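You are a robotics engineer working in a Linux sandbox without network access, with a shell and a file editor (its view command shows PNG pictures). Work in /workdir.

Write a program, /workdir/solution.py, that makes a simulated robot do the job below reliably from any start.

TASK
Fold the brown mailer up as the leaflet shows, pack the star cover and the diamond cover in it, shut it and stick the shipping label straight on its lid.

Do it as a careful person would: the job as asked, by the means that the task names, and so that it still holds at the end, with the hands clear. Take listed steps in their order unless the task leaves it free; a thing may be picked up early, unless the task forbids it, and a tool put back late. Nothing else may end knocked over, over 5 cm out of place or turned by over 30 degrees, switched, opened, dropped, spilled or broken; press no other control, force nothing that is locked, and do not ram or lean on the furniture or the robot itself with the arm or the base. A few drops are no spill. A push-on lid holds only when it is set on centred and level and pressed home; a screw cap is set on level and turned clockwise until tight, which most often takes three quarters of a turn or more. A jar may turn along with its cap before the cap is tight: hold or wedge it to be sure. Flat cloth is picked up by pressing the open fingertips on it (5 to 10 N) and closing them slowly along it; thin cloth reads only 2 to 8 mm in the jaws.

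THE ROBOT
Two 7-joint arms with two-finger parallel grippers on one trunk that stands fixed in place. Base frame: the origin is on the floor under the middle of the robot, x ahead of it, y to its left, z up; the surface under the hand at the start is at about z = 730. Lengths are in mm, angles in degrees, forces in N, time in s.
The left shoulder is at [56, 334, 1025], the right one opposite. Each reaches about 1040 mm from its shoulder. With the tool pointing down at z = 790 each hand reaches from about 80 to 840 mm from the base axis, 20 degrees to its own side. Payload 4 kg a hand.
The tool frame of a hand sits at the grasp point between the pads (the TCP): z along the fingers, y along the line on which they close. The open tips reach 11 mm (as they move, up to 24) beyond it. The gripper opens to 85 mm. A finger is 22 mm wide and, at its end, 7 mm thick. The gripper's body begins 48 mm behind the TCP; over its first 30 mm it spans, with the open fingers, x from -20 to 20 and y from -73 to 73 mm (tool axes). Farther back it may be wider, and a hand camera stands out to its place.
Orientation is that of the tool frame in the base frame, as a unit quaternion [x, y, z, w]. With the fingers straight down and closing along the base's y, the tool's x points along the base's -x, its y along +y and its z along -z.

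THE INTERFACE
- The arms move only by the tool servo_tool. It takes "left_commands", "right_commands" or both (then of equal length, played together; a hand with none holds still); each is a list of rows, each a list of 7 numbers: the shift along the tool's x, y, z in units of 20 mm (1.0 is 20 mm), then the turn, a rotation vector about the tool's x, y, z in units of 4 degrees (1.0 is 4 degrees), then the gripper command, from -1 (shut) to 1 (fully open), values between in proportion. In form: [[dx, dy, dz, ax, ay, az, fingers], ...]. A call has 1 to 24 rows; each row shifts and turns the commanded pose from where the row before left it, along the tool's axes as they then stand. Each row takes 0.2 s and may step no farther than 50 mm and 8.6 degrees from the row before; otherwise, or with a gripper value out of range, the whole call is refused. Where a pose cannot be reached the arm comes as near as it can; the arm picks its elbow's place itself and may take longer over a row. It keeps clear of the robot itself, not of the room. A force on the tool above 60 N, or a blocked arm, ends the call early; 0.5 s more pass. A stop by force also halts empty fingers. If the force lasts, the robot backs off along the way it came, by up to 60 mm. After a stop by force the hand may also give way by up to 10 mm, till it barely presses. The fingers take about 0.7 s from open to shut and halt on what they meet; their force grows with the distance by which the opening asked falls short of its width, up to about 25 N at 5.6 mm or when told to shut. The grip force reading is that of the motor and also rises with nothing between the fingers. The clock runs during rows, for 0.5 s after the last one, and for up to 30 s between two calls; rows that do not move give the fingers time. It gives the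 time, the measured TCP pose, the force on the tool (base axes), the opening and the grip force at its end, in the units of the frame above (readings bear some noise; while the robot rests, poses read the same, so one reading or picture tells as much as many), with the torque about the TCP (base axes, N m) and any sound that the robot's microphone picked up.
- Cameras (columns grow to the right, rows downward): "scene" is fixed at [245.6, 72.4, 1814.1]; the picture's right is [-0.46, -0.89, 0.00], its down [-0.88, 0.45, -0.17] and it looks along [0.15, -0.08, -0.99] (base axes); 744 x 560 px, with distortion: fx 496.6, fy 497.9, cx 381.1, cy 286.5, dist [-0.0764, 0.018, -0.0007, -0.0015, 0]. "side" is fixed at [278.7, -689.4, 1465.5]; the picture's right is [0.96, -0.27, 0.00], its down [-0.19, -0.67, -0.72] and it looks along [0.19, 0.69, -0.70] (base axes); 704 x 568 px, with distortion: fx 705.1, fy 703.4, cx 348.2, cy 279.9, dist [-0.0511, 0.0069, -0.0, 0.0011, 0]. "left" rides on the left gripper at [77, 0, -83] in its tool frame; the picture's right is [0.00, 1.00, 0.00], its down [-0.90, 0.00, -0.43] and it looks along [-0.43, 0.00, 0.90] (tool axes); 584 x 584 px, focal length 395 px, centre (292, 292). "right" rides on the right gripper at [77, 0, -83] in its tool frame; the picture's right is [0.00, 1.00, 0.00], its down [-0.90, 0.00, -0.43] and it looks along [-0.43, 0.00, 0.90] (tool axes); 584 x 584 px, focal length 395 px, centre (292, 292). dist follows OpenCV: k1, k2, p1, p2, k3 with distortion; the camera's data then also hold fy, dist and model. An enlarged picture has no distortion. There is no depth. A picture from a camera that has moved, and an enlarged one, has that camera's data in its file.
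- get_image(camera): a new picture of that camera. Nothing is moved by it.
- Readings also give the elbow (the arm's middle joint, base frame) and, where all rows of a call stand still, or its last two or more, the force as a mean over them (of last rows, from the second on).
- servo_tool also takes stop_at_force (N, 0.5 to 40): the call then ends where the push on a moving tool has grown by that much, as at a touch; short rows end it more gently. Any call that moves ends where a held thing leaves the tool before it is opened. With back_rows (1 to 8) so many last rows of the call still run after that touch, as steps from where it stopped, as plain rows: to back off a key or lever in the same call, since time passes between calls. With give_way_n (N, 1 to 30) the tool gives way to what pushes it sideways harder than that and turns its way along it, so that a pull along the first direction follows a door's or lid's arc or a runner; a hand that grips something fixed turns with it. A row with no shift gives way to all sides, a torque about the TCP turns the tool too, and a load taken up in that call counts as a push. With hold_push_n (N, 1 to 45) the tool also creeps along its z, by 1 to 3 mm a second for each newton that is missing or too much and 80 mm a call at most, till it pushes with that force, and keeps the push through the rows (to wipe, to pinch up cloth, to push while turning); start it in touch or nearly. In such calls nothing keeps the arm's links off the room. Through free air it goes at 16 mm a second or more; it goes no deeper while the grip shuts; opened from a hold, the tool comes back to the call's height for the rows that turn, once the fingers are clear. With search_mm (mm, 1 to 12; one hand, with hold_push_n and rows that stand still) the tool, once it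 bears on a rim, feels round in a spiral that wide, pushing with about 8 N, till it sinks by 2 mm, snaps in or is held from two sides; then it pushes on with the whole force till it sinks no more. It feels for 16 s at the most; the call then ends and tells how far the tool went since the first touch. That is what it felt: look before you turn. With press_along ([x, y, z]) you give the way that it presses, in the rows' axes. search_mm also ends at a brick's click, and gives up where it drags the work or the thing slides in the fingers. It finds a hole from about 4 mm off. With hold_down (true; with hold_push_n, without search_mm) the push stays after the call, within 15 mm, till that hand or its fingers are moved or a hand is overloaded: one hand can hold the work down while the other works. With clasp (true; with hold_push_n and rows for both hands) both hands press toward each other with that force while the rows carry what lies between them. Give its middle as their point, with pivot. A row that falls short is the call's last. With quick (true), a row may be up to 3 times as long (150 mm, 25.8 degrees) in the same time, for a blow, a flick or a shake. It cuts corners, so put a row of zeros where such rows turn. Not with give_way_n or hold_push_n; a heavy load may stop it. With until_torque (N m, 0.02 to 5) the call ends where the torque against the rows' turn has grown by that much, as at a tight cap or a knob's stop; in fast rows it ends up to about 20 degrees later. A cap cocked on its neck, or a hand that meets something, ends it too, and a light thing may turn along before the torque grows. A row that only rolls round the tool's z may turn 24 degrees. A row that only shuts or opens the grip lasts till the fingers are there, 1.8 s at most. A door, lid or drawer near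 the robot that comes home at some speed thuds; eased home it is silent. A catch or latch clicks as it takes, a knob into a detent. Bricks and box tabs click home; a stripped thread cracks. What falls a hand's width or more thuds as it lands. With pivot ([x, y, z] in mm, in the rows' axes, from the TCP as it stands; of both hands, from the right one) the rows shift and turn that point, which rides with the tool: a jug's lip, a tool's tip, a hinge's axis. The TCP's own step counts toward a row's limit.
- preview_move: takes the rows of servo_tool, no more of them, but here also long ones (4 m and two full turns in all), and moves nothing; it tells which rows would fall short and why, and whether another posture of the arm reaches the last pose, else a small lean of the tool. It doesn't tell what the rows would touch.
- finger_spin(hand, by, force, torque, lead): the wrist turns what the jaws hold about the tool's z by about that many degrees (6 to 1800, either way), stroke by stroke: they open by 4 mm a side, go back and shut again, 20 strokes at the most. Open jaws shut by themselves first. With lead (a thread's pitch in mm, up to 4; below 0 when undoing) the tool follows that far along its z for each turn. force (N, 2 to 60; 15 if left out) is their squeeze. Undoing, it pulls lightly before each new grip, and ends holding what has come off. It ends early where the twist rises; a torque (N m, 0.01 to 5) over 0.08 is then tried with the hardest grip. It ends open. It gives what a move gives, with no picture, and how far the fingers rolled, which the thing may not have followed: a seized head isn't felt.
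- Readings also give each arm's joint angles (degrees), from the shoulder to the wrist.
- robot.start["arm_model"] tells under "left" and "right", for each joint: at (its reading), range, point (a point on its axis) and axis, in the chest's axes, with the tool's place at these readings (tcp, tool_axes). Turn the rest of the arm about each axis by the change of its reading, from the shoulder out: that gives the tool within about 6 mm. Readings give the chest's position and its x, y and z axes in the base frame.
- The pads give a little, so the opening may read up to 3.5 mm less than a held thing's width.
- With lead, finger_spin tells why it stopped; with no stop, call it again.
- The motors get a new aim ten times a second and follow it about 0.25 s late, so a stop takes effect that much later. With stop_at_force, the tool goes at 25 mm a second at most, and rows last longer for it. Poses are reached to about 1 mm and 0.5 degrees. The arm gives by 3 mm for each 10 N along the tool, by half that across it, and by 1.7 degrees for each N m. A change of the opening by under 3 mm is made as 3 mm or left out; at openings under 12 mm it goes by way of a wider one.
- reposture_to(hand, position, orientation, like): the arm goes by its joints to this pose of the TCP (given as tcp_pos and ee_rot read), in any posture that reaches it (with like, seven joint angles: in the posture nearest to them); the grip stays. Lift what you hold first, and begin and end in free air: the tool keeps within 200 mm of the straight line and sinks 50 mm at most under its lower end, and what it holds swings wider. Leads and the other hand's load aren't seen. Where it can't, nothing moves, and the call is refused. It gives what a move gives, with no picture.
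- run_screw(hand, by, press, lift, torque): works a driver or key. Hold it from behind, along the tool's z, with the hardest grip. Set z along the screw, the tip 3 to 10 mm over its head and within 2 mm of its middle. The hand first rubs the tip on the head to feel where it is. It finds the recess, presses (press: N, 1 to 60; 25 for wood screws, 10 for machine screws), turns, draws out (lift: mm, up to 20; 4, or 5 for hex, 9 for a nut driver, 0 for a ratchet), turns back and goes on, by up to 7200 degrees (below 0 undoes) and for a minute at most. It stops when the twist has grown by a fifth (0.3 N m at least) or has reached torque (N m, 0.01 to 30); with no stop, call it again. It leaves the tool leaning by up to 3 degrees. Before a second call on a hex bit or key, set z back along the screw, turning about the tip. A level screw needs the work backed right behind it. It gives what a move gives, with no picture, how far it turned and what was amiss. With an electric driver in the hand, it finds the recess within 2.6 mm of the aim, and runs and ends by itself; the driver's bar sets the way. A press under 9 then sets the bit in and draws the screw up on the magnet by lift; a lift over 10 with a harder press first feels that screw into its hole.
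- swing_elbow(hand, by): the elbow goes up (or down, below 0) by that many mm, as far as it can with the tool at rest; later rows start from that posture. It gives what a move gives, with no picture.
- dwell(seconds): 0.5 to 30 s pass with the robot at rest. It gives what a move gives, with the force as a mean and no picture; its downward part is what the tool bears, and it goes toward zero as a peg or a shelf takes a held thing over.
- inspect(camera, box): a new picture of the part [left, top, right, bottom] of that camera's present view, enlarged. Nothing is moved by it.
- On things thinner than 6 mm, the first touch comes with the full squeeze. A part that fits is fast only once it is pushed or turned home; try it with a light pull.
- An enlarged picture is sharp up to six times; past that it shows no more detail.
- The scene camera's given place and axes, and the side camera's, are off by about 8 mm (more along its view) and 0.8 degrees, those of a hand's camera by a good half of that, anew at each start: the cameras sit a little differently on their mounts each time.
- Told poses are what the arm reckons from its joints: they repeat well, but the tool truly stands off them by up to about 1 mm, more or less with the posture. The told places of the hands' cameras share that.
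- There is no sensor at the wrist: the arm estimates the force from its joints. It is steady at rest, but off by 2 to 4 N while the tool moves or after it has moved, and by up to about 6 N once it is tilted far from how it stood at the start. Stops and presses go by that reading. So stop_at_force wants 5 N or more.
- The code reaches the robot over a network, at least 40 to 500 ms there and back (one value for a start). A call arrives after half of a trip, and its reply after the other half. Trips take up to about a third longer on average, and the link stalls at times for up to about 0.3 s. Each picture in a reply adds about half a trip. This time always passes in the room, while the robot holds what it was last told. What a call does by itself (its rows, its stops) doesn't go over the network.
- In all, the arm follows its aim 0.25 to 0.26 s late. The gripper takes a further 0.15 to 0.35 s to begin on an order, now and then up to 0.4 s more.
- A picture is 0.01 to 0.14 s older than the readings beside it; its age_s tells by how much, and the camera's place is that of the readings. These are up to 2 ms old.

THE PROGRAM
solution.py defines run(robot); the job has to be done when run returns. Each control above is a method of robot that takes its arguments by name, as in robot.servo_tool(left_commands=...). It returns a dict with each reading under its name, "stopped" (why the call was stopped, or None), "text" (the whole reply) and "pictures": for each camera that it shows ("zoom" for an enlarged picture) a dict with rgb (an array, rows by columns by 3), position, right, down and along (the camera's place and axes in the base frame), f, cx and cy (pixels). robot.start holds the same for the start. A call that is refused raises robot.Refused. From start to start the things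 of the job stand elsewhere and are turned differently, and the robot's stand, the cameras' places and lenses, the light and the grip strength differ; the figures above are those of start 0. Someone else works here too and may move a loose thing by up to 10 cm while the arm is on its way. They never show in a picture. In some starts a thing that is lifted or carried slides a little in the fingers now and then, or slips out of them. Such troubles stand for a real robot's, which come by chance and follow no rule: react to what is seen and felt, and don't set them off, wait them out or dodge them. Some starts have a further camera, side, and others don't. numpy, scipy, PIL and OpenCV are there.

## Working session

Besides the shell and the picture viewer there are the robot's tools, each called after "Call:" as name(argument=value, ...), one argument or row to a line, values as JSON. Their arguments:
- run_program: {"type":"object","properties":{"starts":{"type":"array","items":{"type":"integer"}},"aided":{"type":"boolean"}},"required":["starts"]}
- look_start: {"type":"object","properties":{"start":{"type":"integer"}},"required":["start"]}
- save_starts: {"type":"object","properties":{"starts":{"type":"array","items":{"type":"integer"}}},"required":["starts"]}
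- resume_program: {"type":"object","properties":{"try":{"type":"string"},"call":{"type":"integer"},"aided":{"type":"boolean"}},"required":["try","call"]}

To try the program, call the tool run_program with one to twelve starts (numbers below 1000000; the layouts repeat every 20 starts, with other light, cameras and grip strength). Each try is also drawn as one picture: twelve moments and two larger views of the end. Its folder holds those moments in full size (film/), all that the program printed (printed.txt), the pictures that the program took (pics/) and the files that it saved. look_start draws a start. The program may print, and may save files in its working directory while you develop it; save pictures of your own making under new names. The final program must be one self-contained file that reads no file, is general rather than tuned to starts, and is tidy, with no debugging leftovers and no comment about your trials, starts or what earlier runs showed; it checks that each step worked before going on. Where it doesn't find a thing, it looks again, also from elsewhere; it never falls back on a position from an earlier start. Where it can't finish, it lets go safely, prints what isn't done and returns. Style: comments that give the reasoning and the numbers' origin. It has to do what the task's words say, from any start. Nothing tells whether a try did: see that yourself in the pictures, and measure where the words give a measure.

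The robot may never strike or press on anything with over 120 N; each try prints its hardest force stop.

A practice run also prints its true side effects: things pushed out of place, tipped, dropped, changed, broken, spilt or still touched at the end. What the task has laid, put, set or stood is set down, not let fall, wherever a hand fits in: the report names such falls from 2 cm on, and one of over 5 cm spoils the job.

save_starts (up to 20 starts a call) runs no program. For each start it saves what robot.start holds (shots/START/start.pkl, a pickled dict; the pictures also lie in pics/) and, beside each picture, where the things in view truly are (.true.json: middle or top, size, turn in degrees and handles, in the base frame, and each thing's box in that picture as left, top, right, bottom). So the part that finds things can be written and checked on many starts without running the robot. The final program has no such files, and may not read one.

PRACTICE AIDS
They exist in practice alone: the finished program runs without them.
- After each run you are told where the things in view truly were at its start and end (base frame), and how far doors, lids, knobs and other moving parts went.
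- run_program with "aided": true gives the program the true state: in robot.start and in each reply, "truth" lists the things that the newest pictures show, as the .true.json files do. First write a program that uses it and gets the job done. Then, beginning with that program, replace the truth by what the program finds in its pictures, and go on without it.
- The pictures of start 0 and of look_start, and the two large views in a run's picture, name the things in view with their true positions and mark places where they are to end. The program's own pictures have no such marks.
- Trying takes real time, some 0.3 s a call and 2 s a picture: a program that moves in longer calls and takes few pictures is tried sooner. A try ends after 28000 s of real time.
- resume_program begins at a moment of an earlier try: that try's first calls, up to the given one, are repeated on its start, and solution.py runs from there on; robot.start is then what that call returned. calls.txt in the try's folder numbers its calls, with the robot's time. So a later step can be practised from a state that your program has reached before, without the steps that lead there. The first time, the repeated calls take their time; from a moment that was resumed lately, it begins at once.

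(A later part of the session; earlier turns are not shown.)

View /tmp/a.png

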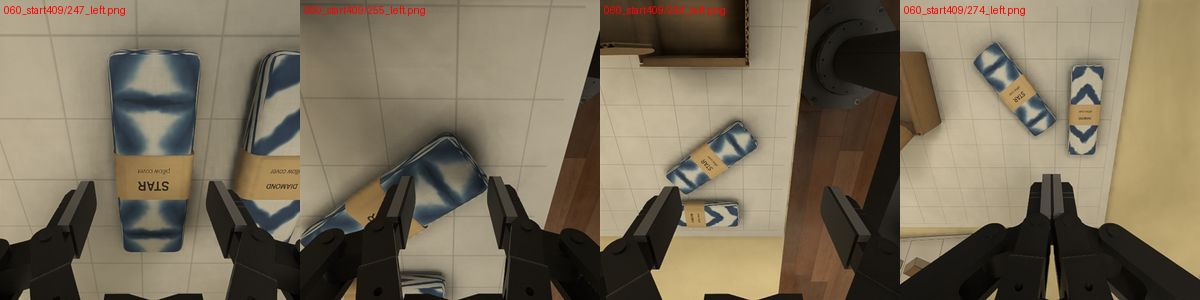

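Call:
run_program(
  starts=[603,647,690,731,773,814,855,896,938,979],
)

```text
start 603: the program ran to its end; ended at 581 s after 308 calls; force stops 0; side effects: none; picture: runs/061_start603/film.png
truly, at the start (base frame, mm): brown mailer middle [447.0, -30.0, 740.0], turned -90.0 degrees; star cover middle [477.0, 260.0, 748.0], turned -90.0 degrees; brown mailer inside top [451.0, -30.0, 742.0], turned -90.0 degrees; diamond cover middle [477.0, 350.0, 748.0], turned -90.0 degrees; shipping label middle [471.0, -365.0, 814.0], turned -90.0 degrees; brown mailer left inner wall middle [447.0, 174.0, 740.0], turned to 0.0 degrees (shut 90.0, open 0.0); brown mailer right back ear middle [535.0, -155.0, 740.0], turned to 0.0 degrees (shut 90.0, open 0.0); brown mailer right wall top middle [447.0, -200.0, 740.0], turned to 0.0 degrees (shut 90.0, open 0.0); brown mailer right outer wall middle [447.0, -165.0, 740.0], turned to -0.0 degrees (shut 90.0, open 0.0); brown mailer right inner wall middle [447.0, -234.0, 740.0], turned to 0.0 degrees (shut 90.0, open 0.0); label feeder middle [508.0, -365.0, 776.0], turned -90.0 degrees; brown mailer left wall top middle [447.0, 140.0, 740.0], turned to 0.0 degrees (shut 90.0, open 0.0); brown mailer right lid wing middle [624.0, -145.0, 740.0], turned to 0.0 degrees (shut 90.0, open 0.0); brown mailer left back ear middle [535.0, 95.0, 740.0], turned to 0.0 degrees (shut 90.0, open 0.0); brown mailer right front ear middle [359.0, -156.0, 740.0], turned to -0.0 degrees (shut 90.0, open 0.0); brown mailer back wall middle [536.0, -30.0, 740.0], turned to -0.0 degrees (shut 90.0, open 0.0)
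truly, at the end (base frame, mm): brown mailer middle [484.0, -18.0, 740.0], turned -89.0 degrees; star cover middle [482.0, -20.0, 751.0], turned 1.0 degrees; brown mailer inside top [488.0, -17.0, 742.0], turned -89.0 degrees; diamond cover middle [484.0, -19.0, 770.0], turned 1.0 degrees; shipping label middle [483.0, -27.0, 803.0], turned -90.0 degrees; label feeder middle [509.0, -365.0, 776.0], turned -90.0 degrees; brown mailer left wall top middle [483.0, 83.0, 803.0], turned to 94.2 degrees (shut 90.0, open 0.0); brown mailer right wall top middle [486.0, -118.0, 803.0], turned to 91.9 degrees (shut 90.0, open 0.0); brown mailer left outer wall middle [483.0, 86.0, 772.0], turned to 89.6 degrees (shut 90.0, open 0.0); brown mailer right outer wall middle [486.0, -121.0, 772.0], turned to 89.6 degrees (shut 90.0, open 0.0); brown mailer left inner wall middle [483.0, 79.0, 772.0], turned to 85.2 degrees (shut 90.0, open 0.0); brown mailer left back ear middle [515.0, 83.0, 770.0], turned to 89.5 degrees (shut 90.0, open 0.0); brown mailer left front ear middle [451.0, 82.0, 771.0], turned to 89.5 degrees (shut 90.0, open 0.0); brown mailer left lid wing middle [485.0, 73.0, 778.0], turned to 94.2 degrees (shut 90.0, open 0.0); brown mailer right inner wall middle [486.0, -114.0, 772.0], turned to 87.4 degrees (shut 90.0, open 0.0); brown mailer right front ear middle [453.0, -118.0, 771.0], turned to 89.5 degrees (shut 90.0, open 0.0)
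truly, parts that move: brown mailer left inner wall turns from 90 (shut) to 0 (open) degrees: 0 at the start, 0 to 108.5 on the way, 85.2 at the end; brown mailer right back ear turns from 90 (shut) to 0 (open) degrees: 0 at the start, -25.7 to 157.5 on the way, 89.5 at the end; brown mailer right wall top turns from 90 (shut) to 0 (open) degrees: 0 at the start, 0 to 94.2 on the way, 91.9 at the end; brown mailer right outer wall turns from 90 (shut) to 0 (open) degrees: -0 at the start, -0 to 90.4 on the way, 89.6 at the end; brown mailer right inner wall turns from 90 (shut) to 0 (open) degrees: 0 at the start, 0 to 109.4 on the way, 87.4 at the end; brown mailer left wall top turns from 90 (shut) to 0 (open) degrees: 0 at the start, 0 to 99 on the way, 94.2 at the end; brown mailer right lid wing turns from 90 (shut) to 0 (open) degrees: 0 at the start, -0.4 to 159.1 on the way, 92.6 at the end; brown mailer left back ear turns from 90 (shut) to 0 (open) degrees: 0 at the start, -25.7 to 159.1 on the way, 89.5 at the end
The mailer is folded, packed, shut and labelled.

start 647: the program ran to its end; ended at 623 s after 307 calls; force stops 0; side effects: none; picture: runs/061_start647/film.png
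truly, at the start (base frame, mm): brown mailer middle [554.0, 0.0, 740.0], turned -90.0 degrees; star cover middle [585.0, 289.0, 748.0], turned -90.0 degrees; brown mailer inside top [558.0, 0.0, 742.0], turned -90.0 degrees; diamond cover middle [585.0, 379.0, 748.0], turned -90.0 degrees; shipping label middle [577.0, -335.0, 814.0], turned -90.0 degrees; brown mailer right outer wall middle [554.0, -135.0, 740.0], turned to -0.0 degrees (shut 90.0, open 0.0); brown mailer right wall top middle [554.0, -170.0, 740.0], turned to 0.0 degrees (shut 90.0, open 0.0); brown mailer right front ear middle [466.0, -126.0, 740.0], turned to -0.0 degrees (shut 90.0, open 0.0); brown mailer right inner wall middle [554.0, -205.0, 740.0], turned to 0.0 degrees (shut 90.0, open 0.0); brown mailer right back ear middle [642.0, -126.0, 740.0], turned to 0.0 degrees (shut 90.0, open 0.0); brown mailer front wall middle [465.0, 0.0, 740.0], turned to 0.0 degrees (shut 90.0, open 0.0); brown mailer back wall middle [643.0, -1.0, 740.0], turned to -0.0 degrees (shut 90.0, open 0.0); white work board middle [639.0, -1.0, 734.0], turned -90.0 degrees; brown mailer right lid wing middle [731.0, -116.0, 740.0], turned to 0.0 degrees (shut 90.0, open 0.0); label feeder middle [614.0, -336.0, 776.0], turned -90.0 degrees; brown mailer left inner wall middle [555.0, 204.0, 740.0], turned to 0.0 degrees (shut 90.0, open 0.0)
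truly, at the end (base frame, mm): brown mailer middle [498.0, 13.0, 740.0], turned -90.0 degrees; star cover middle [497.0, 12.0, 751.0], turned 1.0 degrees; brown mailer inside top [502.0, 13.0, 742.0], turned -90.0 degrees; diamond cover middle [497.0, 11.0, 770.0], turned 0.0 degrees; shipping label middle [496.0, 5.0, 803.0], turned -90.0 degrees; brown mailer left wall top middle [497.0, 113.0, 803.0], turned to 93.7 degrees (shut 90.0, open 0.0); brown mailer right wall top middle [499.0, -87.0, 803.0], turned to 92.5 degrees (shut 90.0, open 0.0); brown mailer left outer wall middle [497.0, 116.0, 772.0], turned to 89.6 degrees (shut 90.0, open 0.0); brown mailer right outer wall middle [499.0, -91.0, 772.0], turned to 89.6 degrees (shut 90.0, open 0.0); label feeder middle [615.0, -336.0, 776.0], turned -90.0 degrees; brown mailer left inner wall middle [497.0, 109.0, 772.0], turned to 85.7 degrees (shut 90.0, open 0.0); brown mailer right inner wall middle [499.0, -84.0, 772.0], turned to 86.9 degrees (shut 90.0, open 0.0); brown mailer right front ear middle [466.0, -88.0, 771.0], turned to 89.5 degrees (shut 90.0, open 0.0); brown mailer left front ear middle [465.0, 113.0, 771.0], turned to 89.5 degrees (shut 90.0, open 0.0); brown mailer left back ear middle [529.0, 113.0, 770.0], turned to 89.5 degrees (shut 90.0, open 0.0); brown mailer left lid wing middle [498.0, 103.0, 778.0], turned to 94.6 degrees (shut 90.0, open 0.0)
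truly, parts that move: brown mailer right outer wall turns from 90 (shut) to 0 (open) degrees: -0 at the start, -0 to 90.4 on the way, 89.6 at the end; brown mailer right wall top turns from 90 (shut) to 0 (open) degrees: 0 at the start, 0 to 94.3 on the way, 92.5 at the end; brown mailer right front ear turns from 90 (shut) to 0 (open) degrees: -0 at the start, -9.1 to 159.7 on the way, 89.5 at the end; brown mailer right inner wall turns from 90 (shut) to 0 (open) degrees: 0 at the start, 0 to 109.6 on the way, 86.9 at the end; brown mailer right back ear turns from 90 (shut) to 0 (open) degrees: 0 at the start, -27.4 to 158 on the way, 89.5 at the end; brown mailer front wall turns from 90 (shut) to 0 (open) degrees: 0 at the start, 0 to 142 on the way, 89.4 at the end; brown mailer back wall turns from 90 (shut) to 0 (open) degrees: -0 at the start, -0 to 146.3 on the way, 90.9 at the end; brown mailer right lid wing turns from 90 (shut) to 0 (open) degrees: 0 at the start, -0.2 to 162.7 on the way, 95 at the end
The mailer is folded, packed, shut and labelled.

start 690: the program ran to its end; ended at 635 s after 308 calls; force stops 0; side effects: none; picture: runs/061_start690/film.png
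truly, at the start (base frame, mm): brown mailer middle [444.0, -41.0, 740.0], turned -90.0 degrees; star cover middle [476.0, 249.0, 748.0], turned -90.0 degrees; brown mailer inside top [448.0, -41.0, 742.0], turned -90.0 degrees; diamond cover middle [477.0, 339.0, 748.0], turned -90.0 degrees; shipping label middle [465.0, -376.0, 814.0], turned -90.0 degrees; brown mailer right outer wall middle [443.0, -176.0, 740.0], turned to -0.0 degrees (shut 90.0, open 0.0); brown mailer right wall top middle [443.0, -211.0, 740.0], turned to 0.0 degrees (shut 90.0, open 0.0); brown mailer right front ear middle [355.0, -165.0, 740.0], turned to -0.0 degrees (shut 90.0, open 0.0); brown mailer right back ear middle [531.0, -167.0, 740.0], turned to 0.0 degrees (shut 90.0, open 0.0); brown mailer right inner wall middle [442.0, -245.0, 740.0], turned to 0.0 degrees (shut 90.0, open 0.0); brown mailer front wall middle [355.0, -40.0, 740.0], turned to 0.0 degrees (shut 90.0, open 0.0); brown mailer back wall middle [533.0, -41.0, 740.0], turned to -0.0 degrees (shut 90.0, open 0.0); white work board middle [529.0, -41.0, 734.0], turned -90.0 degrees; brown mailer left inner wall middle [446.0, 163.0, 740.0], turned to 0.0 degrees (shut 90.0, open 0.0); brown mailer left wall top middle [445.0, 129.0, 740.0], turned to 0.0 degrees (shut 90.0, open 0.0); brown mailer right lid wing middle [620.0, -157.0, 740.0], turned to 0.0 degrees (shut 90.0, open 0.0)
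truly, at the end (base frame, mm): brown mailer middle [483.0, -25.0, 740.0], turned -90.0 degrees; star cover middle [483.0, -25.0, 751.0], turned 0.0 degrees; brown mailer inside top [487.0, -25.0, 742.0], turned -90.0 degrees; diamond cover middle [485.0, -25.0, 770.0], turned -1.0 degrees; shipping label middle [483.0, -33.0, 803.0], turned -90.0 degrees; label feeder middle [503.0, -376.0, 776.0], turned -90.0 degrees; brown mailer left wall top middle [483.0, 76.0, 803.0], turned to 93.2 degrees (shut 90.0, open 0.0); brown mailer right wall top middle [483.0, -125.0, 803.0], turned to 90.5 degrees (shut 90.0, open 0.0); brown mailer left outer wall middle [483.0, 79.0, 772.0], turned to 89.6 degrees (shut 90.0, open 0.0); brown mailer right outer wall middle [483.0, -128.0, 772.0], turned to 89.6 degrees (shut 90.0, open 0.0); brown mailer left inner wall middle [483.0, 72.0, 772.0], turned to 86.1 degrees (shut 90.0, open 0.0); brown mailer right inner wall middle [483.0, -121.0, 772.0], turned to 88.8 degrees (shut 90.0, open 0.0); brown mailer left back ear middle [515.0, 75.0, 770.0], turned to 89.5 degrees (shut 90.0, open 0.0); brown mailer right front ear middle [451.0, -125.0, 771.0], turned to 89.5 degrees (shut 90.0, open 0.0); brown mailer left front ear middle [451.0, 75.0, 771.0], turned to 89.5 degrees (shut 90.0, open 0.0); brown mailer left lid wing middle [484.0, 65.0, 778.0], turned to 95.6 degrees (shut 90.0, open 0.0)
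truly, parts that move: brown mailer right outer wall turns from 90 (shut) to 0 (open) degrees: -0 at the start, -0 to 90.6 on the way, 89.6 at the end; brown mailer right wall top turns from 90 (shut) to 0 (open) degrees: 0 at the start, 0 to 91.8 on the way, 90.5 at the end; brown mailer right front ear turns from 90 (shut) to 0 (open) degrees: -0 at the start, -9.5 to 159.7 on the way, 89.5 at the end; brown mailer right back ear turns from 90 (shut) to 0 (open) degrees: 0 at the start, -12 to 159 on the way, 89.5 at the end; brown mailer right inner wall turns from 90 (shut) to 0 (open) degrees: 0 at the start, 0 to 109.4 on the way, 88.8 at the end; brown mailer front wall turns from 90 (shut) to 0 (open) degrees: 0 at the start, 0 to 142.5 on the way, 89.4 at the end; brown mailer back wall turns from 90 (shut) to 0 (open) degrees: -0 at the start, -0 to 146.1 on the way, 90.9 at the end; brown mailer left inner wall turns from 90 (shut) to 0 (open) degrees: 0 at the start, 0 to 106.7 on the way, 86.1 at the end
The mailer is folded, packed, shut and labelled.

start 731: the program ran to its end; ended at 669 s after 307 calls; force stops 0; side effects: none; picture: runs/061_start731/film.png
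truly, at the start (base frame, mm): brown mailer middle [443.0, -80.0, 740.0], turned -90.0 degrees; star cover middle [473.0, 210.0, 748.0], turned -90.0 degrees; brown mailer inside top [447.0, -80.0, 742.0], turned -90.0 degrees; diamond cover middle [473.0, 300.0, 748.0], turned -90.0 degrees; shipping label middle [467.0, -415.0, 814.0], turned -90.0 degrees; brown mailer left inner wall middle [443.0, 124.0, 740.0], turned to 0.0 degrees (shut 90.0, open 0.0); brown mailer left back ear middle [531.0, 46.0, 740.0], turned to 0.0 degrees (shut 90.0, open 0.0); brown mailer left wall top middle [443.0, 90.0, 740.0], turned to 0.0 degrees (shut 90.0, open 0.0); brown mailer left outer wall middle [443.0, 55.0, 740.0], turned to -0.0 degrees (shut 90.0, open 0.0); brown mailer left lid wing middle [620.0, 36.0, 740.0], turned to 0.0 degrees (shut 90.0, open 0.0); brown mailer left front ear middle [355.0, 46.0, 740.0], turned to -0.0 degrees (shut 90.0, open 0.0); label feeder middle [504.0, -415.0, 776.0], turned -90.0 degrees; brown mailer right inner wall middle [443.0, -284.0, 740.0], turned to 0.0 degrees (shut 90.0, open 0.0); brown mailer right wall top middle [443.0, -250.0, 740.0], turned to 0.0 degrees (shut 90.0, open 0.0); brown mailer right outer wall middle [443.0, -215.0, 740.0], turned to -0.0 degrees (shut 90.0, open 0.0); brown mailer back wall middle [532.0, -80.0, 740.0], turned to -0.0 degrees (shut 90.0, open 0.0)
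truly, at the end (base frame, mm): brown mailer middle [485.0, -66.0, 740.0], turned -90.0 degrees; star cover middle [485.0, -67.0, 751.0], turned 0.0 degrees; brown mailer inside top [489.0, -66.0, 742.0], turned -90.0 degrees; diamond cover middle [487.0, -67.0, 770.0], turned 0.0 degrees; shipping label middle [485.0, -75.0, 803.0], turned -91.0 degrees; label feeder middle [505.0, -415.0, 776.0], turned -90.0 degrees; brown mailer left wall top middle [486.0, 34.0, 803.0], turned to 94.0 degrees (shut 90.0, open 0.0); brown mailer right wall top middle [485.0, -166.0, 803.0], turned to 92.6 degrees (shut 90.0, open 0.0); brown mailer left outer wall middle [486.0, 37.0, 772.0], turned to 89.6 degrees (shut 90.0, open 0.0); brown mailer right outer wall middle [485.0, -170.0, 772.0], turned to 89.6 degrees (shut 90.0, open 0.0); brown mailer left inner wall middle [486.0, 30.0, 772.0], turned to 85.3 degrees (shut 90.0, open 0.0); brown mailer left front ear middle [453.0, 34.0, 771.0], turned to 89.5 degrees (shut 90.0, open 0.0); brown mailer right inner wall middle [485.0, -162.0, 772.0], turned to 86.7 degrees (shut 90.0, open 0.0); brown mailer left back ear middle [517.0, 34.0, 770.0], turned to 89.5 degrees (shut 90.0, open 0.0); brown mailer right back ear middle [517.0, -166.0, 770.0], turned to 89.5 degrees (shut 90.0, open 0.0); brown mailer right front ear middle [453.0, -166.0, 771.0], turned to 89.5 degrees (shut 90.0, open 0.0)
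truly, parts that move: brown mailer left inner wall turns from 90 (shut) to 0 (open) degrees: 0 at the start, 0 to 106.7 on the way, 85.3 at the end; brown mailer left back ear turns from 90 (shut) to 0 (open) degrees: 0 at the start, -24.5 to 159 on the way, 89.5 at the end; brown mailer left wall top turns from 90 (shut) to 0 (open) degrees: 0 at the start, 0 to 98.5 on the way, 94 at the end; brown mailer left outer wall turns from 90 (shut) to 0 (open) degrees: -0 at the start, -1.6 to 90.4 on the way, 89.6 at the end; brown mailer left lid wing turns from 90 (shut) to 0 (open) degrees: 0 at the start, -12.8 to 163.8 on the way, 95.6 at the end; brown mailer left front ear turns from 90 (shut) to 0 (open) degrees: -0 at the start, -9.9 to 159.3 on the way, 89.5 at the end; brown mailer right inner wall turns from 90 (shut) to 0 (open) degrees: 0 at the start, 0 to 109.8 on the way, 86.7 at the end; brown mailer right wall top turns from 90 (shut) to 0 (open) degrees: 0 at the start, 0 to 94.1 on the way, 92.6 at the end
The mailer is folded, packed, shut and labelled.

start 773: the program ran to its end; ended at 593 s after 321 calls; force stops 0; side effects: none; picture: runs/061_start773/film.png
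truly, at the start (base frame, mm): brown mailer middle [397.0, -23.0, 740.0], turned -89.0 degrees; star cover middle [422.0, 268.0, 748.0], turned -89.0 degrees; brown mailer inside top [401.0, -23.0, 742.0], turned -89.0 degrees; diamond cover middle [421.0, 358.0, 748.0], turned -89.0 degrees; shipping label middle [426.0, -357.0, 814.0], turned -89.0 degrees; brown mailer right back ear middle [486.0, -147.0, 740.0], turned to 0.0 degrees (shut 90.0, open 0.0); brown mailer right lid wing middle [575.0, -135.0, 740.0], turned to 0.0 degrees (shut 90.0, open 0.0); label feeder middle [463.0, -357.0, 776.0], turned -89.0 degrees; brown mailer right wall top middle [399.0, -193.0, 740.0], turned to 0.0 degrees (shut 90.0, open 0.0); brown mailer right inner wall middle [400.0, -227.0, 740.0], turned to 0.0 degrees (shut 90.0, open 0.0); brown mailer right outer wall middle [399.0, -158.0, 740.0], turned to -0.0 degrees (shut 90.0, open 0.0); brown mailer back wall middle [486.0, -21.0, 740.0], turned to -0.0 degrees (shut 90.0, open 0.0); white work board middle [482.0, -22.0, 734.0], turned -89.0 degrees; brown mailer lid middle [573.0, -20.0, 740.0], turned to -0.0 degrees (shut 90.0, open 0.0); brown mailer right front ear middle [311.0, -150.0, 740.0], turned to -0.0 degrees (shut 90.0, open 0.0); brown mailer tuck flap middle [657.0, -19.0, 740.0], turned to -0.0 degrees (shut 90.0, open 0.0)
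truly, at the end (base frame, mm): brown mailer middle [485.0, -7.0, 740.0], turned -90.0 degrees; star cover middle [484.0, -8.0, 751.0], turned 0.0 degrees; brown mailer inside top [489.0, -7.0, 742.0], turned -90.0 degrees; diamond cover middle [486.0, -11.0, 770.0], turned 1.0 degrees; shipping label middle [485.0, -16.0, 803.0], turned -90.0 degrees; label feeder middle [463.0, -357.0, 776.0], turned -89.0 degrees; brown mailer right wall top middle [486.0, -107.0, 803.0], turned to 92.8 degrees (shut 90.0, open 0.0); brown mailer left wall top middle [485.0, 93.0, 803.0], turned to 94.0 degrees (shut 90.0, open 0.0); brown mailer right outer wall middle [486.0, -110.0, 772.0], turned to 89.6 degrees (shut 90.0, open 0.0); brown mailer left outer wall middle [484.0, 97.0, 772.0], turned to 89.6 degrees (shut 90.0, open 0.0); brown mailer right inner wall middle [486.0, -103.0, 772.0], turned to 86.6 degrees (shut 90.0, open 0.0); brown mailer right front ear middle [453.0, -107.0, 771.0], turned to 89.5 degrees (shut 90.0, open 0.0); brown mailer right back ear middle [517.0, -107.0, 770.0], turned to 89.5 degrees (shut 90.0, open 0.0); brown mailer right lid wing middle [487.0, -97.0, 778.0], turned to 94.8 degrees (shut 90.0, open 0.0); brown mailer left inner wall middle [485.0, 90.0, 772.0], turned to 85.4 degrees (shut 90.0, open 0.0); brown mailer left front ear middle [452.0, 93.0, 771.0], turned to 89.5 degrees (shut 90.0, open 0.0)
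truly, parts that move: brown mailer right back ear turns from 90 (shut) to 0 (open) degrees: 0 at the start, -27.9 to 160.4 on the way, 89.5 at the end; brown mailer right lid wing turns from 90 (shut) to 0 (open) degrees: 0 at the start, 0 to 164.4 on the way, 94.8 at the end; brown mailer right wall top turns from 90 (shut) to 0 (open) degrees: 0 at the start, 0 to 94.1 on the way, 92.8 at the end; brown mailer right inner wall turns from 90 (shut) to 0 (open) degrees: 0 at the start, 0 to 109.1 on the way, 86.6 at the end; brown mailer right outer wall turns from 90 (shut) to 0 (open) degrees: -0 at the start, -0 to 90.3 on the way, 89.6 at the end; brown mailer back wall turns from 90 (shut) to 0 (open) degrees: -0 at the start, -0 to 147 on the way, 90.9 at the end; brown mailer lid turns from 90 (shut) to 0 (open) degrees: -0 at the start, -47.8 to 91.5 on the way, 91.5 at the end; brown mailer right front ear turns from 90 (shut) to 0 (open) degrees: -0 at the start, -9.5 to 163 on the way, 89.5 at the end
The mailer is folded, packed, shut and labelled.

start 814: the program ran to its end; ended at 676 s after 320 calls; force stops 0; side effects: none; picture: runs/061_start814/film.png
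truly, at the start (base frame, mm): brown mailer middle [394.0, 6.0, 740.0], turned -90.0 degrees; star cover middle [421.0, 296.0, 748.0], turned -90.0 degrees; brown mailer inside top [398.0, 6.0, 742.0], turned -90.0 degrees; diamond cover middle [421.0, 386.0, 748.0], turned -90.0 degrees; shipping label middle [421.0, -329.0, 814.0], turned -90.0 degrees; brown mailer right lid wing middle [572.0, -108.0, 740.0], turned to 0.0 degrees (shut 90.0, open 0.0); brown mailer right back ear middle [483.0, -119.0, 740.0], turned to 0.0 degrees (shut 90.0, open 0.0); brown mailer lid middle [570.0, 7.0, 740.0], turned to -0.0 degrees (shut 90.0, open 0.0); brown mailer back wall middle [483.0, 7.0, 740.0], turned to -0.0 degrees (shut 90.0, open 0.0); white work board middle [479.0, 7.0, 734.0], turned -90.0 degrees; brown mailer right outer wall middle [395.0, -129.0, 740.0], turned to -0.0 degrees (shut 90.0, open 0.0); brown mailer tuck flap middle [654.0, 8.0, 740.0], turned to -0.0 degrees (shut 90.0, open 0.0); brown mailer right wall top middle [395.0, -164.0, 740.0], turned to 0.0 degrees (shut 90.0, open 0.0); brown mailer right inner wall middle [396.0, -198.0, 740.0], turned to 0.0 degrees (shut 90.0, open 0.0); brown mailer left inner wall middle [392.0, 210.0, 740.0], turned to 0.0 degrees (shut 90.0, open 0.0); brown mailer left wall top middle [392.0, 176.0, 740.0], turned to 0.0 degrees (shut 90.0, open 0.0)
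truly, at the end (base frame, mm): brown mailer middle [483.0, 21.0, 740.0], turned -89.0 degrees; star cover middle [481.0, 21.0, 751.0], turned 1.0 degrees; brown mailer inside top [487.0, 21.0, 742.0], turned -89.0 degrees; diamond cover middle [483.0, 21.0, 770.0], turned 2.0 degrees; shipping label middle [481.0, 12.0, 803.0], turned -89.0 degrees; label feeder middle [458.0, -329.0, 776.0], turned -89.0 degrees; brown mailer left wall top middle [482.0, 121.0, 803.0], turned to 93.9 degrees (shut 90.0, open 0.0); brown mailer right wall top middle [485.0, -79.0, 803.0], turned to 92.4 degrees (shut 90.0, open 0.0); brown mailer left outer wall middle [482.0, 125.0, 772.0], turned to 89.6 degrees (shut 90.0, open 0.0); brown mailer right outer wall middle [485.0, -82.0, 772.0], turned to 89.6 degrees (shut 90.0, open 0.0); brown mailer left inner wall middle [482.0, 117.0, 772.0], turned to 85.5 degrees (shut 90.0, open 0.0); brown mailer left back ear middle [513.0, 122.0, 770.0], turned to 89.5 degrees (shut 90.0, open 0.0); brown mailer right inner wall middle [485.0, -75.0, 772.0], turned to 87.0 degrees (shut 90.0, open 0.0); brown mailer right front ear middle [453.0, -80.0, 771.0], turned to 89.5 degrees (shut 90.0, open 0.0); brown mailer left front ear middle [449.0, 121.0, 771.0], turned to 89.5 degrees (shut 90.0, open 0.0); brown mailer right back ear middle [517.0, -78.0, 770.0], turned to 89.5 degrees (shut 90.0, open 0.0)
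truly, parts that move: brown mailer right lid wing turns from 90 (shut) to 0 (open) degrees: 0 at the start, -0.5 to 164.6 on the way, 96.3 at the end; brown mailer right back ear turns from 90 (shut) to 0 (open) degrees: 0 at the start, -13.8 to 158 on the way, 89.5 at the end; brown mailer lid turns from 90 (shut) to 0 (open) degrees: -0 at the start, -47.4 to 91.5 on the way, 91.5 at the end; brown mailer back wall turns from 90 (shut) to 0 (open) degrees: -0 at the start, -0 to 147.5 on the way, 90.9 at the end; brown mailer right outer wall turns from 90 (shut) to 0 (open) degrees: -0 at the start, -0 to 90.5 on the way, 89.6 at the end; brown mailer tuck flap turns from 90 (shut) to 0 (open) degrees: -0 at the start, -0.1 to 115.7 on the way, 88.1 at the end; brown mailer right wall top turns from 90 (shut) to 0 (open) degrees: 0 at the start, 0 to 94.1 on the way, 92.4 at the end; brown mailer right inner wall turns from 90 (shut) to 0 (open) degrees: 0 at the start, 0 to 109.4 on the way, 87 at the end
The mailer is folded, packed, shut and labelled.

start 855: the program ran to its end; ended at 642 s after 350 calls; force stops 0; side effects: none; picture: runs/061_start855/film.png
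truly, at the start (base frame, mm): brown mailer middle [441.0, 15.0, 740.0], turned -90.0 degrees; star cover middle [469.0, 305.0, 748.0], turned -90.0 degrees; brown mailer inside top [445.0, 15.0, 742.0], turned -90.0 degrees; diamond cover middle [468.0, 395.0, 748.0], turned -90.0 degrees; shipping label middle [467.0, -320.0, 814.0], turned -90.0 degrees; brown mailer left inner wall middle [440.0, 219.0, 740.0], turned to 0.0 degrees (shut 90.0, open 0.0); brown mailer left wall top middle [440.0, 185.0, 740.0], turned to 0.0 degrees (shut 90.0, open 0.0); brown mailer right outer wall middle [442.0, -120.0, 740.0], turned to -0.0 degrees (shut 90.0, open 0.0); brown mailer right wall top middle [442.0, -155.0, 740.0], turned to 0.0 degrees (shut 90.0, open 0.0); brown mailer left outer wall middle [440.0, 150.0, 740.0], turned to -0.0 degrees (shut 90.0, open 0.0); brown mailer right inner wall middle [443.0, -189.0, 740.0], turned to 0.0 degrees (shut 90.0, open 0.0); brown mailer left back ear middle [528.0, 141.0, 740.0], turned to 0.0 degrees (shut 90.0, open 0.0); brown mailer right back ear middle [530.0, -110.0, 740.0], turned to 0.0 degrees (shut 90.0, open 0.0); brown mailer right front ear middle [354.0, -111.0, 740.0], turned to -0.0 degrees (shut 90.0, open 0.0); brown mailer left front ear middle [353.0, 140.0, 740.0], turned to -0.0 degrees (shut 90.0, open 0.0); brown mailer back wall middle [530.0, 16.0, 740.0], turned to -0.0 degrees (shut 90.0, open 0.0)
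truly, at the end (base frame, mm): brown mailer middle [487.0, 29.0, 740.0], turned -89.0 degrees; star cover middle [487.0, 31.0, 751.0], turned 1.0 degrees; brown mailer inside top [491.0, 29.0, 742.0], turned -89.0 degrees; diamond cover middle [489.0, 28.0, 770.0], turned 0.0 degrees; shipping label middle [487.0, 17.0, 803.0], turned -89.0 degrees; label feeder middle [505.0, -319.0, 776.0], turned -90.0 degrees; brown mailer left wall top middle [485.0, 129.0, 803.0], turned to 94.0 degrees (shut 90.0, open 0.0); brown mailer right wall top middle [489.0, -72.0, 803.0], turned to 92.7 degrees (shut 90.0, open 0.0); brown mailer left outer wall middle [485.0, 132.0, 772.0], turned to 89.6 degrees (shut 90.0, open 0.0); brown mailer right outer wall middle [489.0, -75.0, 772.0], turned to 89.6 degrees (shut 90.0, open 0.0); brown mailer left inner wall middle [485.0, 125.0, 772.0], turned to 85.3 degrees (shut 90.0, open 0.0); brown mailer left back ear middle [517.0, 129.0, 770.0], turned to 89.5 degrees (shut 90.0, open 0.0); brown mailer left front ear middle [453.0, 128.0, 771.0], turned to 89.5 degrees (shut 90.0, open 0.0); brown mailer left lid wing middle [487.0, 118.0, 778.0], turned to 95.3 degrees (shut 90.0, open 0.0); brown mailer right inner wall middle [489.0, -68.0, 772.0], turned to 86.7 degrees (shut 90.0, open 0.0); brown mailer right front ear middle [456.0, -72.0, 771.0], turned to 89.5 degrees (shut 90.0, open 0.0)
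truly, parts that move: brown mailer left inner wall turns from 90 (shut) to 0 (open) degrees: 0 at the start, 0 to 106.7 on the way, 85.3 at the end; brown mailer left wall top turns from 90 (shut) to 0 (open) degrees: 0 at the start, 0 to 94.2 on the way, 94 at the end; brown mailer right outer wall turns from 90 (shut) to 0 (open) degrees: -0 at the start, -0 to 90.4 on the way, 89.6 at the end; brown mailer right wall top turns from 90 (shut) to 0 (open) degrees: 0 at the start, 0 to 94.1 on the way, 92.7 at the end; brown mailer left outer wall turns from 90 (shut) to 0 (open) degrees: -0 at the start, -1.3 to 90.4 on the way, 89.6 at the end; brown mailer right inner wall turns from 90 (shut) to 0 (open) degrees: 0 at the start, 0 to 109.6 on the way, 86.7 at the end; brown mailer left back ear turns from 90 (shut) to 0 (open) degrees: 0 at the start, -26 to 158.2 on the way, 89.5 at the end; brown mailer right back ear turns from 90 (shut) to 0 (open) degrees: 0 at the start, -26 to 157.7 on the way, 89.5 at the end
Trying to pack the second cover: the cover does not lie in the mailer
The mailer is folded, packed, shut and labelled.

start 896: the program ran to its end; ended at 585 s after 309 calls; force stops 0; side effects: none; picture: runs/061_start896/film.png
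truly, at the start (base frame, mm): brown mailer middle [539.0, -26.0, 740.0], turned -90.0 degrees; star cover middle [570.0, 264.0, 748.0], turned -90.0 degrees; brown mailer inside top [543.0, -26.0, 742.0], turned -90.0 degrees; diamond cover middle [571.0, 354.0, 748.0], turned -90.0 degrees; shipping label middle [562.0, -361.0, 814.0], turned -90.0 degrees; brown mailer left inner wall middle [540.0, 178.0, 740.0], turned to 0.0 degrees (shut 90.0, open 0.0); brown mailer left wall top middle [540.0, 144.0, 740.0], turned to 0.0 degrees (shut 90.0, open 0.0); brown mailer right wall top middle [539.0, -196.0, 740.0], turned to 0.0 degrees (shut 90.0, open 0.0); brown mailer right inner wall middle [538.0, -230.0, 740.0], turned to 0.0 degrees (shut 90.0, open 0.0); brown mailer left outer wall middle [540.0, 109.0, 740.0], turned to -0.0 degrees (shut 90.0, open 0.0); brown mailer left front ear middle [452.0, 100.0, 740.0], turned to -0.0 degrees (shut 90.0, open 0.0); brown mailer right outer wall middle [539.0, -161.0, 740.0], turned to -0.0 degrees (shut 90.0, open 0.0); brown mailer right front ear middle [451.0, -151.0, 740.0], turned to -0.0 degrees (shut 90.0, open 0.0); label feeder middle [599.0, -361.0, 776.0], turned -90.0 degrees; brown mailer right back ear middle [626.0, -152.0, 740.0], turned to 0.0 degrees (shut 90.0, open 0.0); brown mailer left back ear middle [627.0, 99.0, 740.0], turned to 0.0 degrees (shut 90.0, open 0.0)
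truly, at the end (base frame, mm): brown mailer middle [488.0, -12.0, 740.0], turned -91.0 degrees; star cover middle [487.0, -12.0, 751.0], turned -1.0 degrees; brown mailer inside top [492.0, -12.0, 742.0], turned -91.0 degrees; diamond cover middle [489.0, -13.0, 770.0], turned -1.0 degrees; shipping label middle [486.0, -21.0, 803.0], turned -91.0 degrees; brown mailer right wall top middle [485.0, -112.0, 804.0], turned to 87.3 degrees (shut 90.0, open 0.0); brown mailer left wall top middle [490.0, 88.0, 803.0], turned to 94.0 degrees (shut 90.0, open 0.0); brown mailer right outer wall middle [485.0, -116.0, 772.0], turned to 89.6 degrees (shut 90.0, open 0.0); brown mailer left outer wall middle [490.0, 91.0, 772.0], turned to 89.6 degrees (shut 90.0, open 0.0); label feeder middle [599.0, -361.0, 776.0], turned -90.0 degrees; brown mailer right inner wall middle [485.0, -109.0, 773.0], turned to 92.1 degrees (shut 90.0, open 0.0); brown mailer left front ear middle [458.0, 89.0, 771.0], turned to 89.5 degrees (shut 90.0, open 0.0); brown mailer right back ear middle [517.0, -113.0, 770.0], turned to 89.5 degrees (shut 90.0, open 0.0); brown mailer left inner wall middle [490.0, 84.0, 772.0], turned to 85.3 degrees (shut 90.0, open 0.0); brown mailer right lid wing middle [487.0, -102.0, 778.0], turned to 94.9 degrees (shut 90.0, open 0.0); brown mailer right front ear middle [453.0, -112.0, 771.0], turned to 89.5 degrees (shut 90.0, open 0.0)
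truly, parts that move: brown mailer left inner wall turns from 90 (shut) to 0 (open) degrees: 0 at the start, 0 to 106.9 on the way, 85.3 at the end; brown mailer left wall top turns from 90 (shut) to 0 (open) degrees: 0 at the start, 0 to 98.6 on the way, 94 at the end; brown mailer right wall top turns from 90 (shut) to 0 (open) degrees: 0 at the start, 0 to 88.7 on the way, 87.3 at the end; brown mailer right inner wall turns from 90 (shut) to 0 (open) degrees: 0 at the start, 0 to 109.9 on the way, 92.1 at the end; brown mailer left outer wall turns from 90 (shut) to 0 (open) degrees: -0 at the start, -1.6 to 90.4 on the way, 89.6 at the end; brown mailer left front ear turns from 90 (shut) to 0 (open) degrees: -0 at the start, -9.1 to 158.8 on the way, 89.5 at the end; brown mailer right outer wall turns from 90 (shut) to 0 (open) degrees: -0 at the start, -0 to 90.7 on the way, 89.6 at the end; brown mailer right front ear turns from 90 (shut) to 0 (open) degrees: -0 at the start, -9.2 to 160.1 on the way, 89.5 at the end
The mailer is folded, packed, shut and labelled.

start 938: the program ran to its end; ended at 714 s after 351 calls; force stops 0; side effects: none; picture: runs/061_start938/film.png
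truly, at the start (base frame, mm): brown mailer middle [392.0, -45.0, 740.0], turned -90.0 degrees; star cover middle [424.0, 245.0, 748.0], turned -90.0 degrees; brown mailer inside top [396.0, -45.0, 742.0], turned -90.0 degrees; diamond cover middle [425.0, 335.0, 748.0], turned -90.0 degrees; shipping label middle [414.0, -380.0, 814.0], turned -90.0 degrees; brown mailer right back ear middle [479.0, -171.0, 740.0], turned to 0.0 degrees (shut 90.0, open 0.0); brown mailer right lid wing middle [568.0, -161.0, 740.0], turned to 0.0 degrees (shut 90.0, open 0.0); brown mailer back wall middle [481.0, -45.0, 740.0], turned to -0.0 degrees (shut 90.0, open 0.0); brown mailer lid middle [569.0, -46.0, 740.0], turned to -0.0 degrees (shut 90.0, open 0.0); brown mailer right outer wall middle [391.0, -180.0, 740.0], turned to -0.0 degrees (shut 90.0, open 0.0); white work board middle [477.0, -45.0, 734.0], turned -90.0 degrees; brown mailer right wall top middle [391.0, -215.0, 740.0], turned to 0.0 degrees (shut 90.0, open 0.0); brown mailer right inner wall middle [391.0, -249.0, 740.0], turned to 0.0 degrees (shut 90.0, open 0.0); brown mailer tuck flap middle [652.0, -47.0, 740.0], turned to -0.0 degrees (shut 90.0, open 0.0); label feeder middle [451.0, -380.0, 776.0], turned -90.0 degrees; brown mailer left inner wall middle [394.0, 159.0, 740.0], turned to 0.0 degrees (shut 90.0, open 0.0)
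truly, at the end (base frame, mm): brown mailer middle [485.0, -31.0, 740.0], turned -89.0 degrees; star cover middle [482.0, -31.0, 751.0], turned 1.0 degrees; diamond cover middle [485.0, -33.0, 770.0], turned 2.0 degrees; shipping label middle [483.0, -40.0, 803.0], turned -89.0 degrees; label feeder middle [451.0, -380.0, 776.0], turned -90.0 degrees; brown mailer left wall top middle [484.0, 69.0, 803.0], turned to 93.4 degrees (shut 90.0, open 0.0); brown mailer right wall top middle [486.0, -131.0, 803.0], turned to 92.6 degrees (shut 90.0, open 0.0); brown mailer left outer wall middle [484.0, 72.0, 772.0], turned to 89.6 degrees (shut 90.0, open 0.0); brown mailer right outer wall middle [486.0, -135.0, 772.0], turned to 89.6 degrees (shut 90.0, open 0.0); brown mailer left inner wall middle [484.0, 65.0, 772.0], turned to 86.0 degrees (shut 90.0, open 0.0); brown mailer left back ear middle [515.0, 69.0, 770.0], turned to 89.5 degrees (shut 90.0, open 0.0); brown mailer left front ear middle [451.0, 69.0, 771.0], turned to 89.5 degrees (shut 90.0, open 0.0); brown mailer right inner wall middle [486.0, -128.0, 772.0], turned to 86.8 degrees (shut 90.0, open 0.0); brown mailer right front ear middle [453.0, -132.0, 771.0], turned to 89.5 degrees (shut 90.0, open 0.0); brown mailer left lid wing middle [485.0, 59.0, 778.0], turned to 95.3 degrees (shut 90.0, open 0.0); brown mailer right lid wing middle [487.0, -121.0, 778.0], turned to 94.4 degrees (shut 90.0, open 0.0)
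truly, parts that move: brown mailer right back ear turns from 90 (shut) to 0 (open) degrees: 0 at the start, -27.9 to 160.4 on the way, 89.5 at the end; brown mailer right lid wing turns from 90 (shut) to 0 (open) degrees: 0 at the start, 0 to 161.4 on the way, 94.4 at the end; brown mailer back wall turns from 90 (shut) to 0 (open) degrees: -0 at the start, -0 to 147 on the way, 90.9 at the end; brown mailer lid turns from 90 (shut) to 0 (open) degrees: -0 at the start, -49.4 to 91.5 on the way, 91.5 at the end; brown mailer right outer wall turns from 90 (shut) to 0 (open) degrees: -0 at the start, -0 to 90.4 on the way, 89.6 at the end; brown mailer right wall top turns from 90 (shut) to 0 (open) degrees: 0 at the start, 0 to 94.1 on the way, 92.6 at the end; brown mailer right inner wall turns from 90 (shut) to 0 (open) degrees: 0 at the start, 0 to 109.5 on the way, 86.8 at the end; brown mailer tuck flap turns from 90 (shut) to 0 (open) degrees: -0 at the start, -0 to 123.6 on the way, 88.1 at the end
Trying to pack the second cover: the cover does not lie in the mailer
The mailer is folded, packed, shut and labelled.

start 979: the program ran to its end; ended at 731 s after 320 calls; force stops 0; side effects: none; picture: runs/061_start979/film.png
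truly, at the start (base frame, mm): brown mailer middle [390.0, 37.0, 740.0], turned -90.0 degrees; star cover middle [420.0, 327.0, 748.0], turned -90.0 degrees; brown mailer inside top [394.0, 37.0, 742.0], turned -90.0 degrees; diamond cover middle [420.0, 417.0, 748.0], turned -90.0 degrees; shipping label middle [413.0, -298.0, 814.0], turned -90.0 degrees; brown mailer right back ear middle [477.0, -89.0, 740.0], turned to 0.0 degrees (shut 90.0, open 0.0); brown mailer right outer wall middle [389.0, -98.0, 740.0], turned to -0.0 degrees (shut 90.0, open 0.0); brown mailer right wall top middle [389.0, -133.0, 740.0], turned to 0.0 degrees (shut 90.0, open 0.0); brown mailer right lid wing middle [566.0, -79.0, 740.0], turned to 0.0 degrees (shut 90.0, open 0.0); brown mailer right inner wall middle [389.0, -167.0, 740.0], turned to 0.0 degrees (shut 90.0, open 0.0); brown mailer back wall middle [479.0, 37.0, 740.0], turned to -0.0 degrees (shut 90.0, open 0.0); white work board middle [475.0, 37.0, 734.0], turned -90.0 degrees; brown mailer right front ear middle [302.0, -88.0, 740.0], turned to -0.0 degrees (shut 90.0, open 0.0); brown mailer lid middle [566.0, 37.0, 740.0], turned to -0.0 degrees (shut 90.0, open 0.0); label feeder middle [450.0, -298.0, 776.0], turned -90.0 degrees; brown mailer left inner wall middle [390.0, 241.0, 740.0], turned to 0.0 degrees (shut 90.0, open 0.0)
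truly, at the end (base frame, mm): brown mailer middle [483.0, 51.0, 740.0], turned -88.0 degrees; star cover middle [482.0, 53.0, 751.0], turned 2.0 degrees; brown mailer inside top [487.0, 51.0, 742.0], turned -88.0 degrees; diamond cover middle [482.0, 52.0, 770.0], turned 2.0 degrees; shipping label middle [481.0, 44.0, 803.0], turned -88.0 degrees; label feeder middle [451.0, -298.0, 776.0], turned -90.0 degrees; brown mailer right wall top middle [487.0, -49.0, 803.0], turned to 92.7 degrees (shut 90.0, open 0.0); brown mailer left wall top middle [480.0, 151.0, 803.0], turned to 93.8 degrees (shut 90.0, open 0.0); brown mailer left outer wall middle [480.0, 155.0, 772.0], turned to 89.6 degrees (shut 90.0, open 0.0); brown mailer right outer wall middle [487.0, -52.0, 772.0], turned to 89.6 degrees (shut 90.0, open 0.0); brown mailer right front ear middle [454.0, -50.0, 771.0], turned to 89.5 degrees (shut 90.0, open 0.0); brown mailer left back ear middle [512.0, 152.0, 770.0], turned to 89.5 degrees (shut 90.0, open 0.0); brown mailer right inner wall middle [486.0, -45.0, 772.0], turned to 86.7 degrees (shut 90.0, open 0.0); brown mailer left inner wall middle [480.0, 148.0, 772.0], turned to 85.6 degrees (shut 90.0, open 0.0); brown mailer right lid wing middle [487.0, -39.0, 778.0], turned to 94.9 degrees (shut 90.0, open 0.0); brown mailer left lid wing middle [481.0, 141.0, 778.0], turned to 95.4 degrees (shut 90.0, open 0.0)
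truly, parts that move: brown mailer right back ear turns from 90 (shut) to 0 (open) degrees: 0 at the start, -29 to 157.7 on the way, 89.5 at the end; brown mailer right outer wall turns from 90 (shut) to 0 (open) degrees: -0 at the start, -0 to 90.5 on the way, 89.6 at the end; brown mailer right wall top turns from 90 (shut) to 0 (open) degrees: 0 at the start, 0 to 94.1 on the way, 92.7 at the end; brown mailer right lid wing turns from 90 (shut) to 0 (open) degrees: 0 at the start, 0 to 162.1 on the way, 94.9 at the end; brown mailer right inner wall turns from 90 (shut) to 0 (open) degrees: 0 at the start, 0 to 109.7 on the way, 86.7 at the end; brown mailer back wall turns from 90 (shut) to 0 (open) degrees: -0 at the start, -0 to 147.4 on the way, 90.9 at the end; brown mailer right front ear turns from 90 (shut) to 0 (open) degrees: -0 at the start, -10.5 to 159.2 on the way, 89.5 at the end; brown mailer lid turns from 90 (shut) to 0 (open) degrees: -0 at the start, -49.1 to 91.5 on the way, 91.5 at the end
The mailer is folded, packed, shut and labelled.
```

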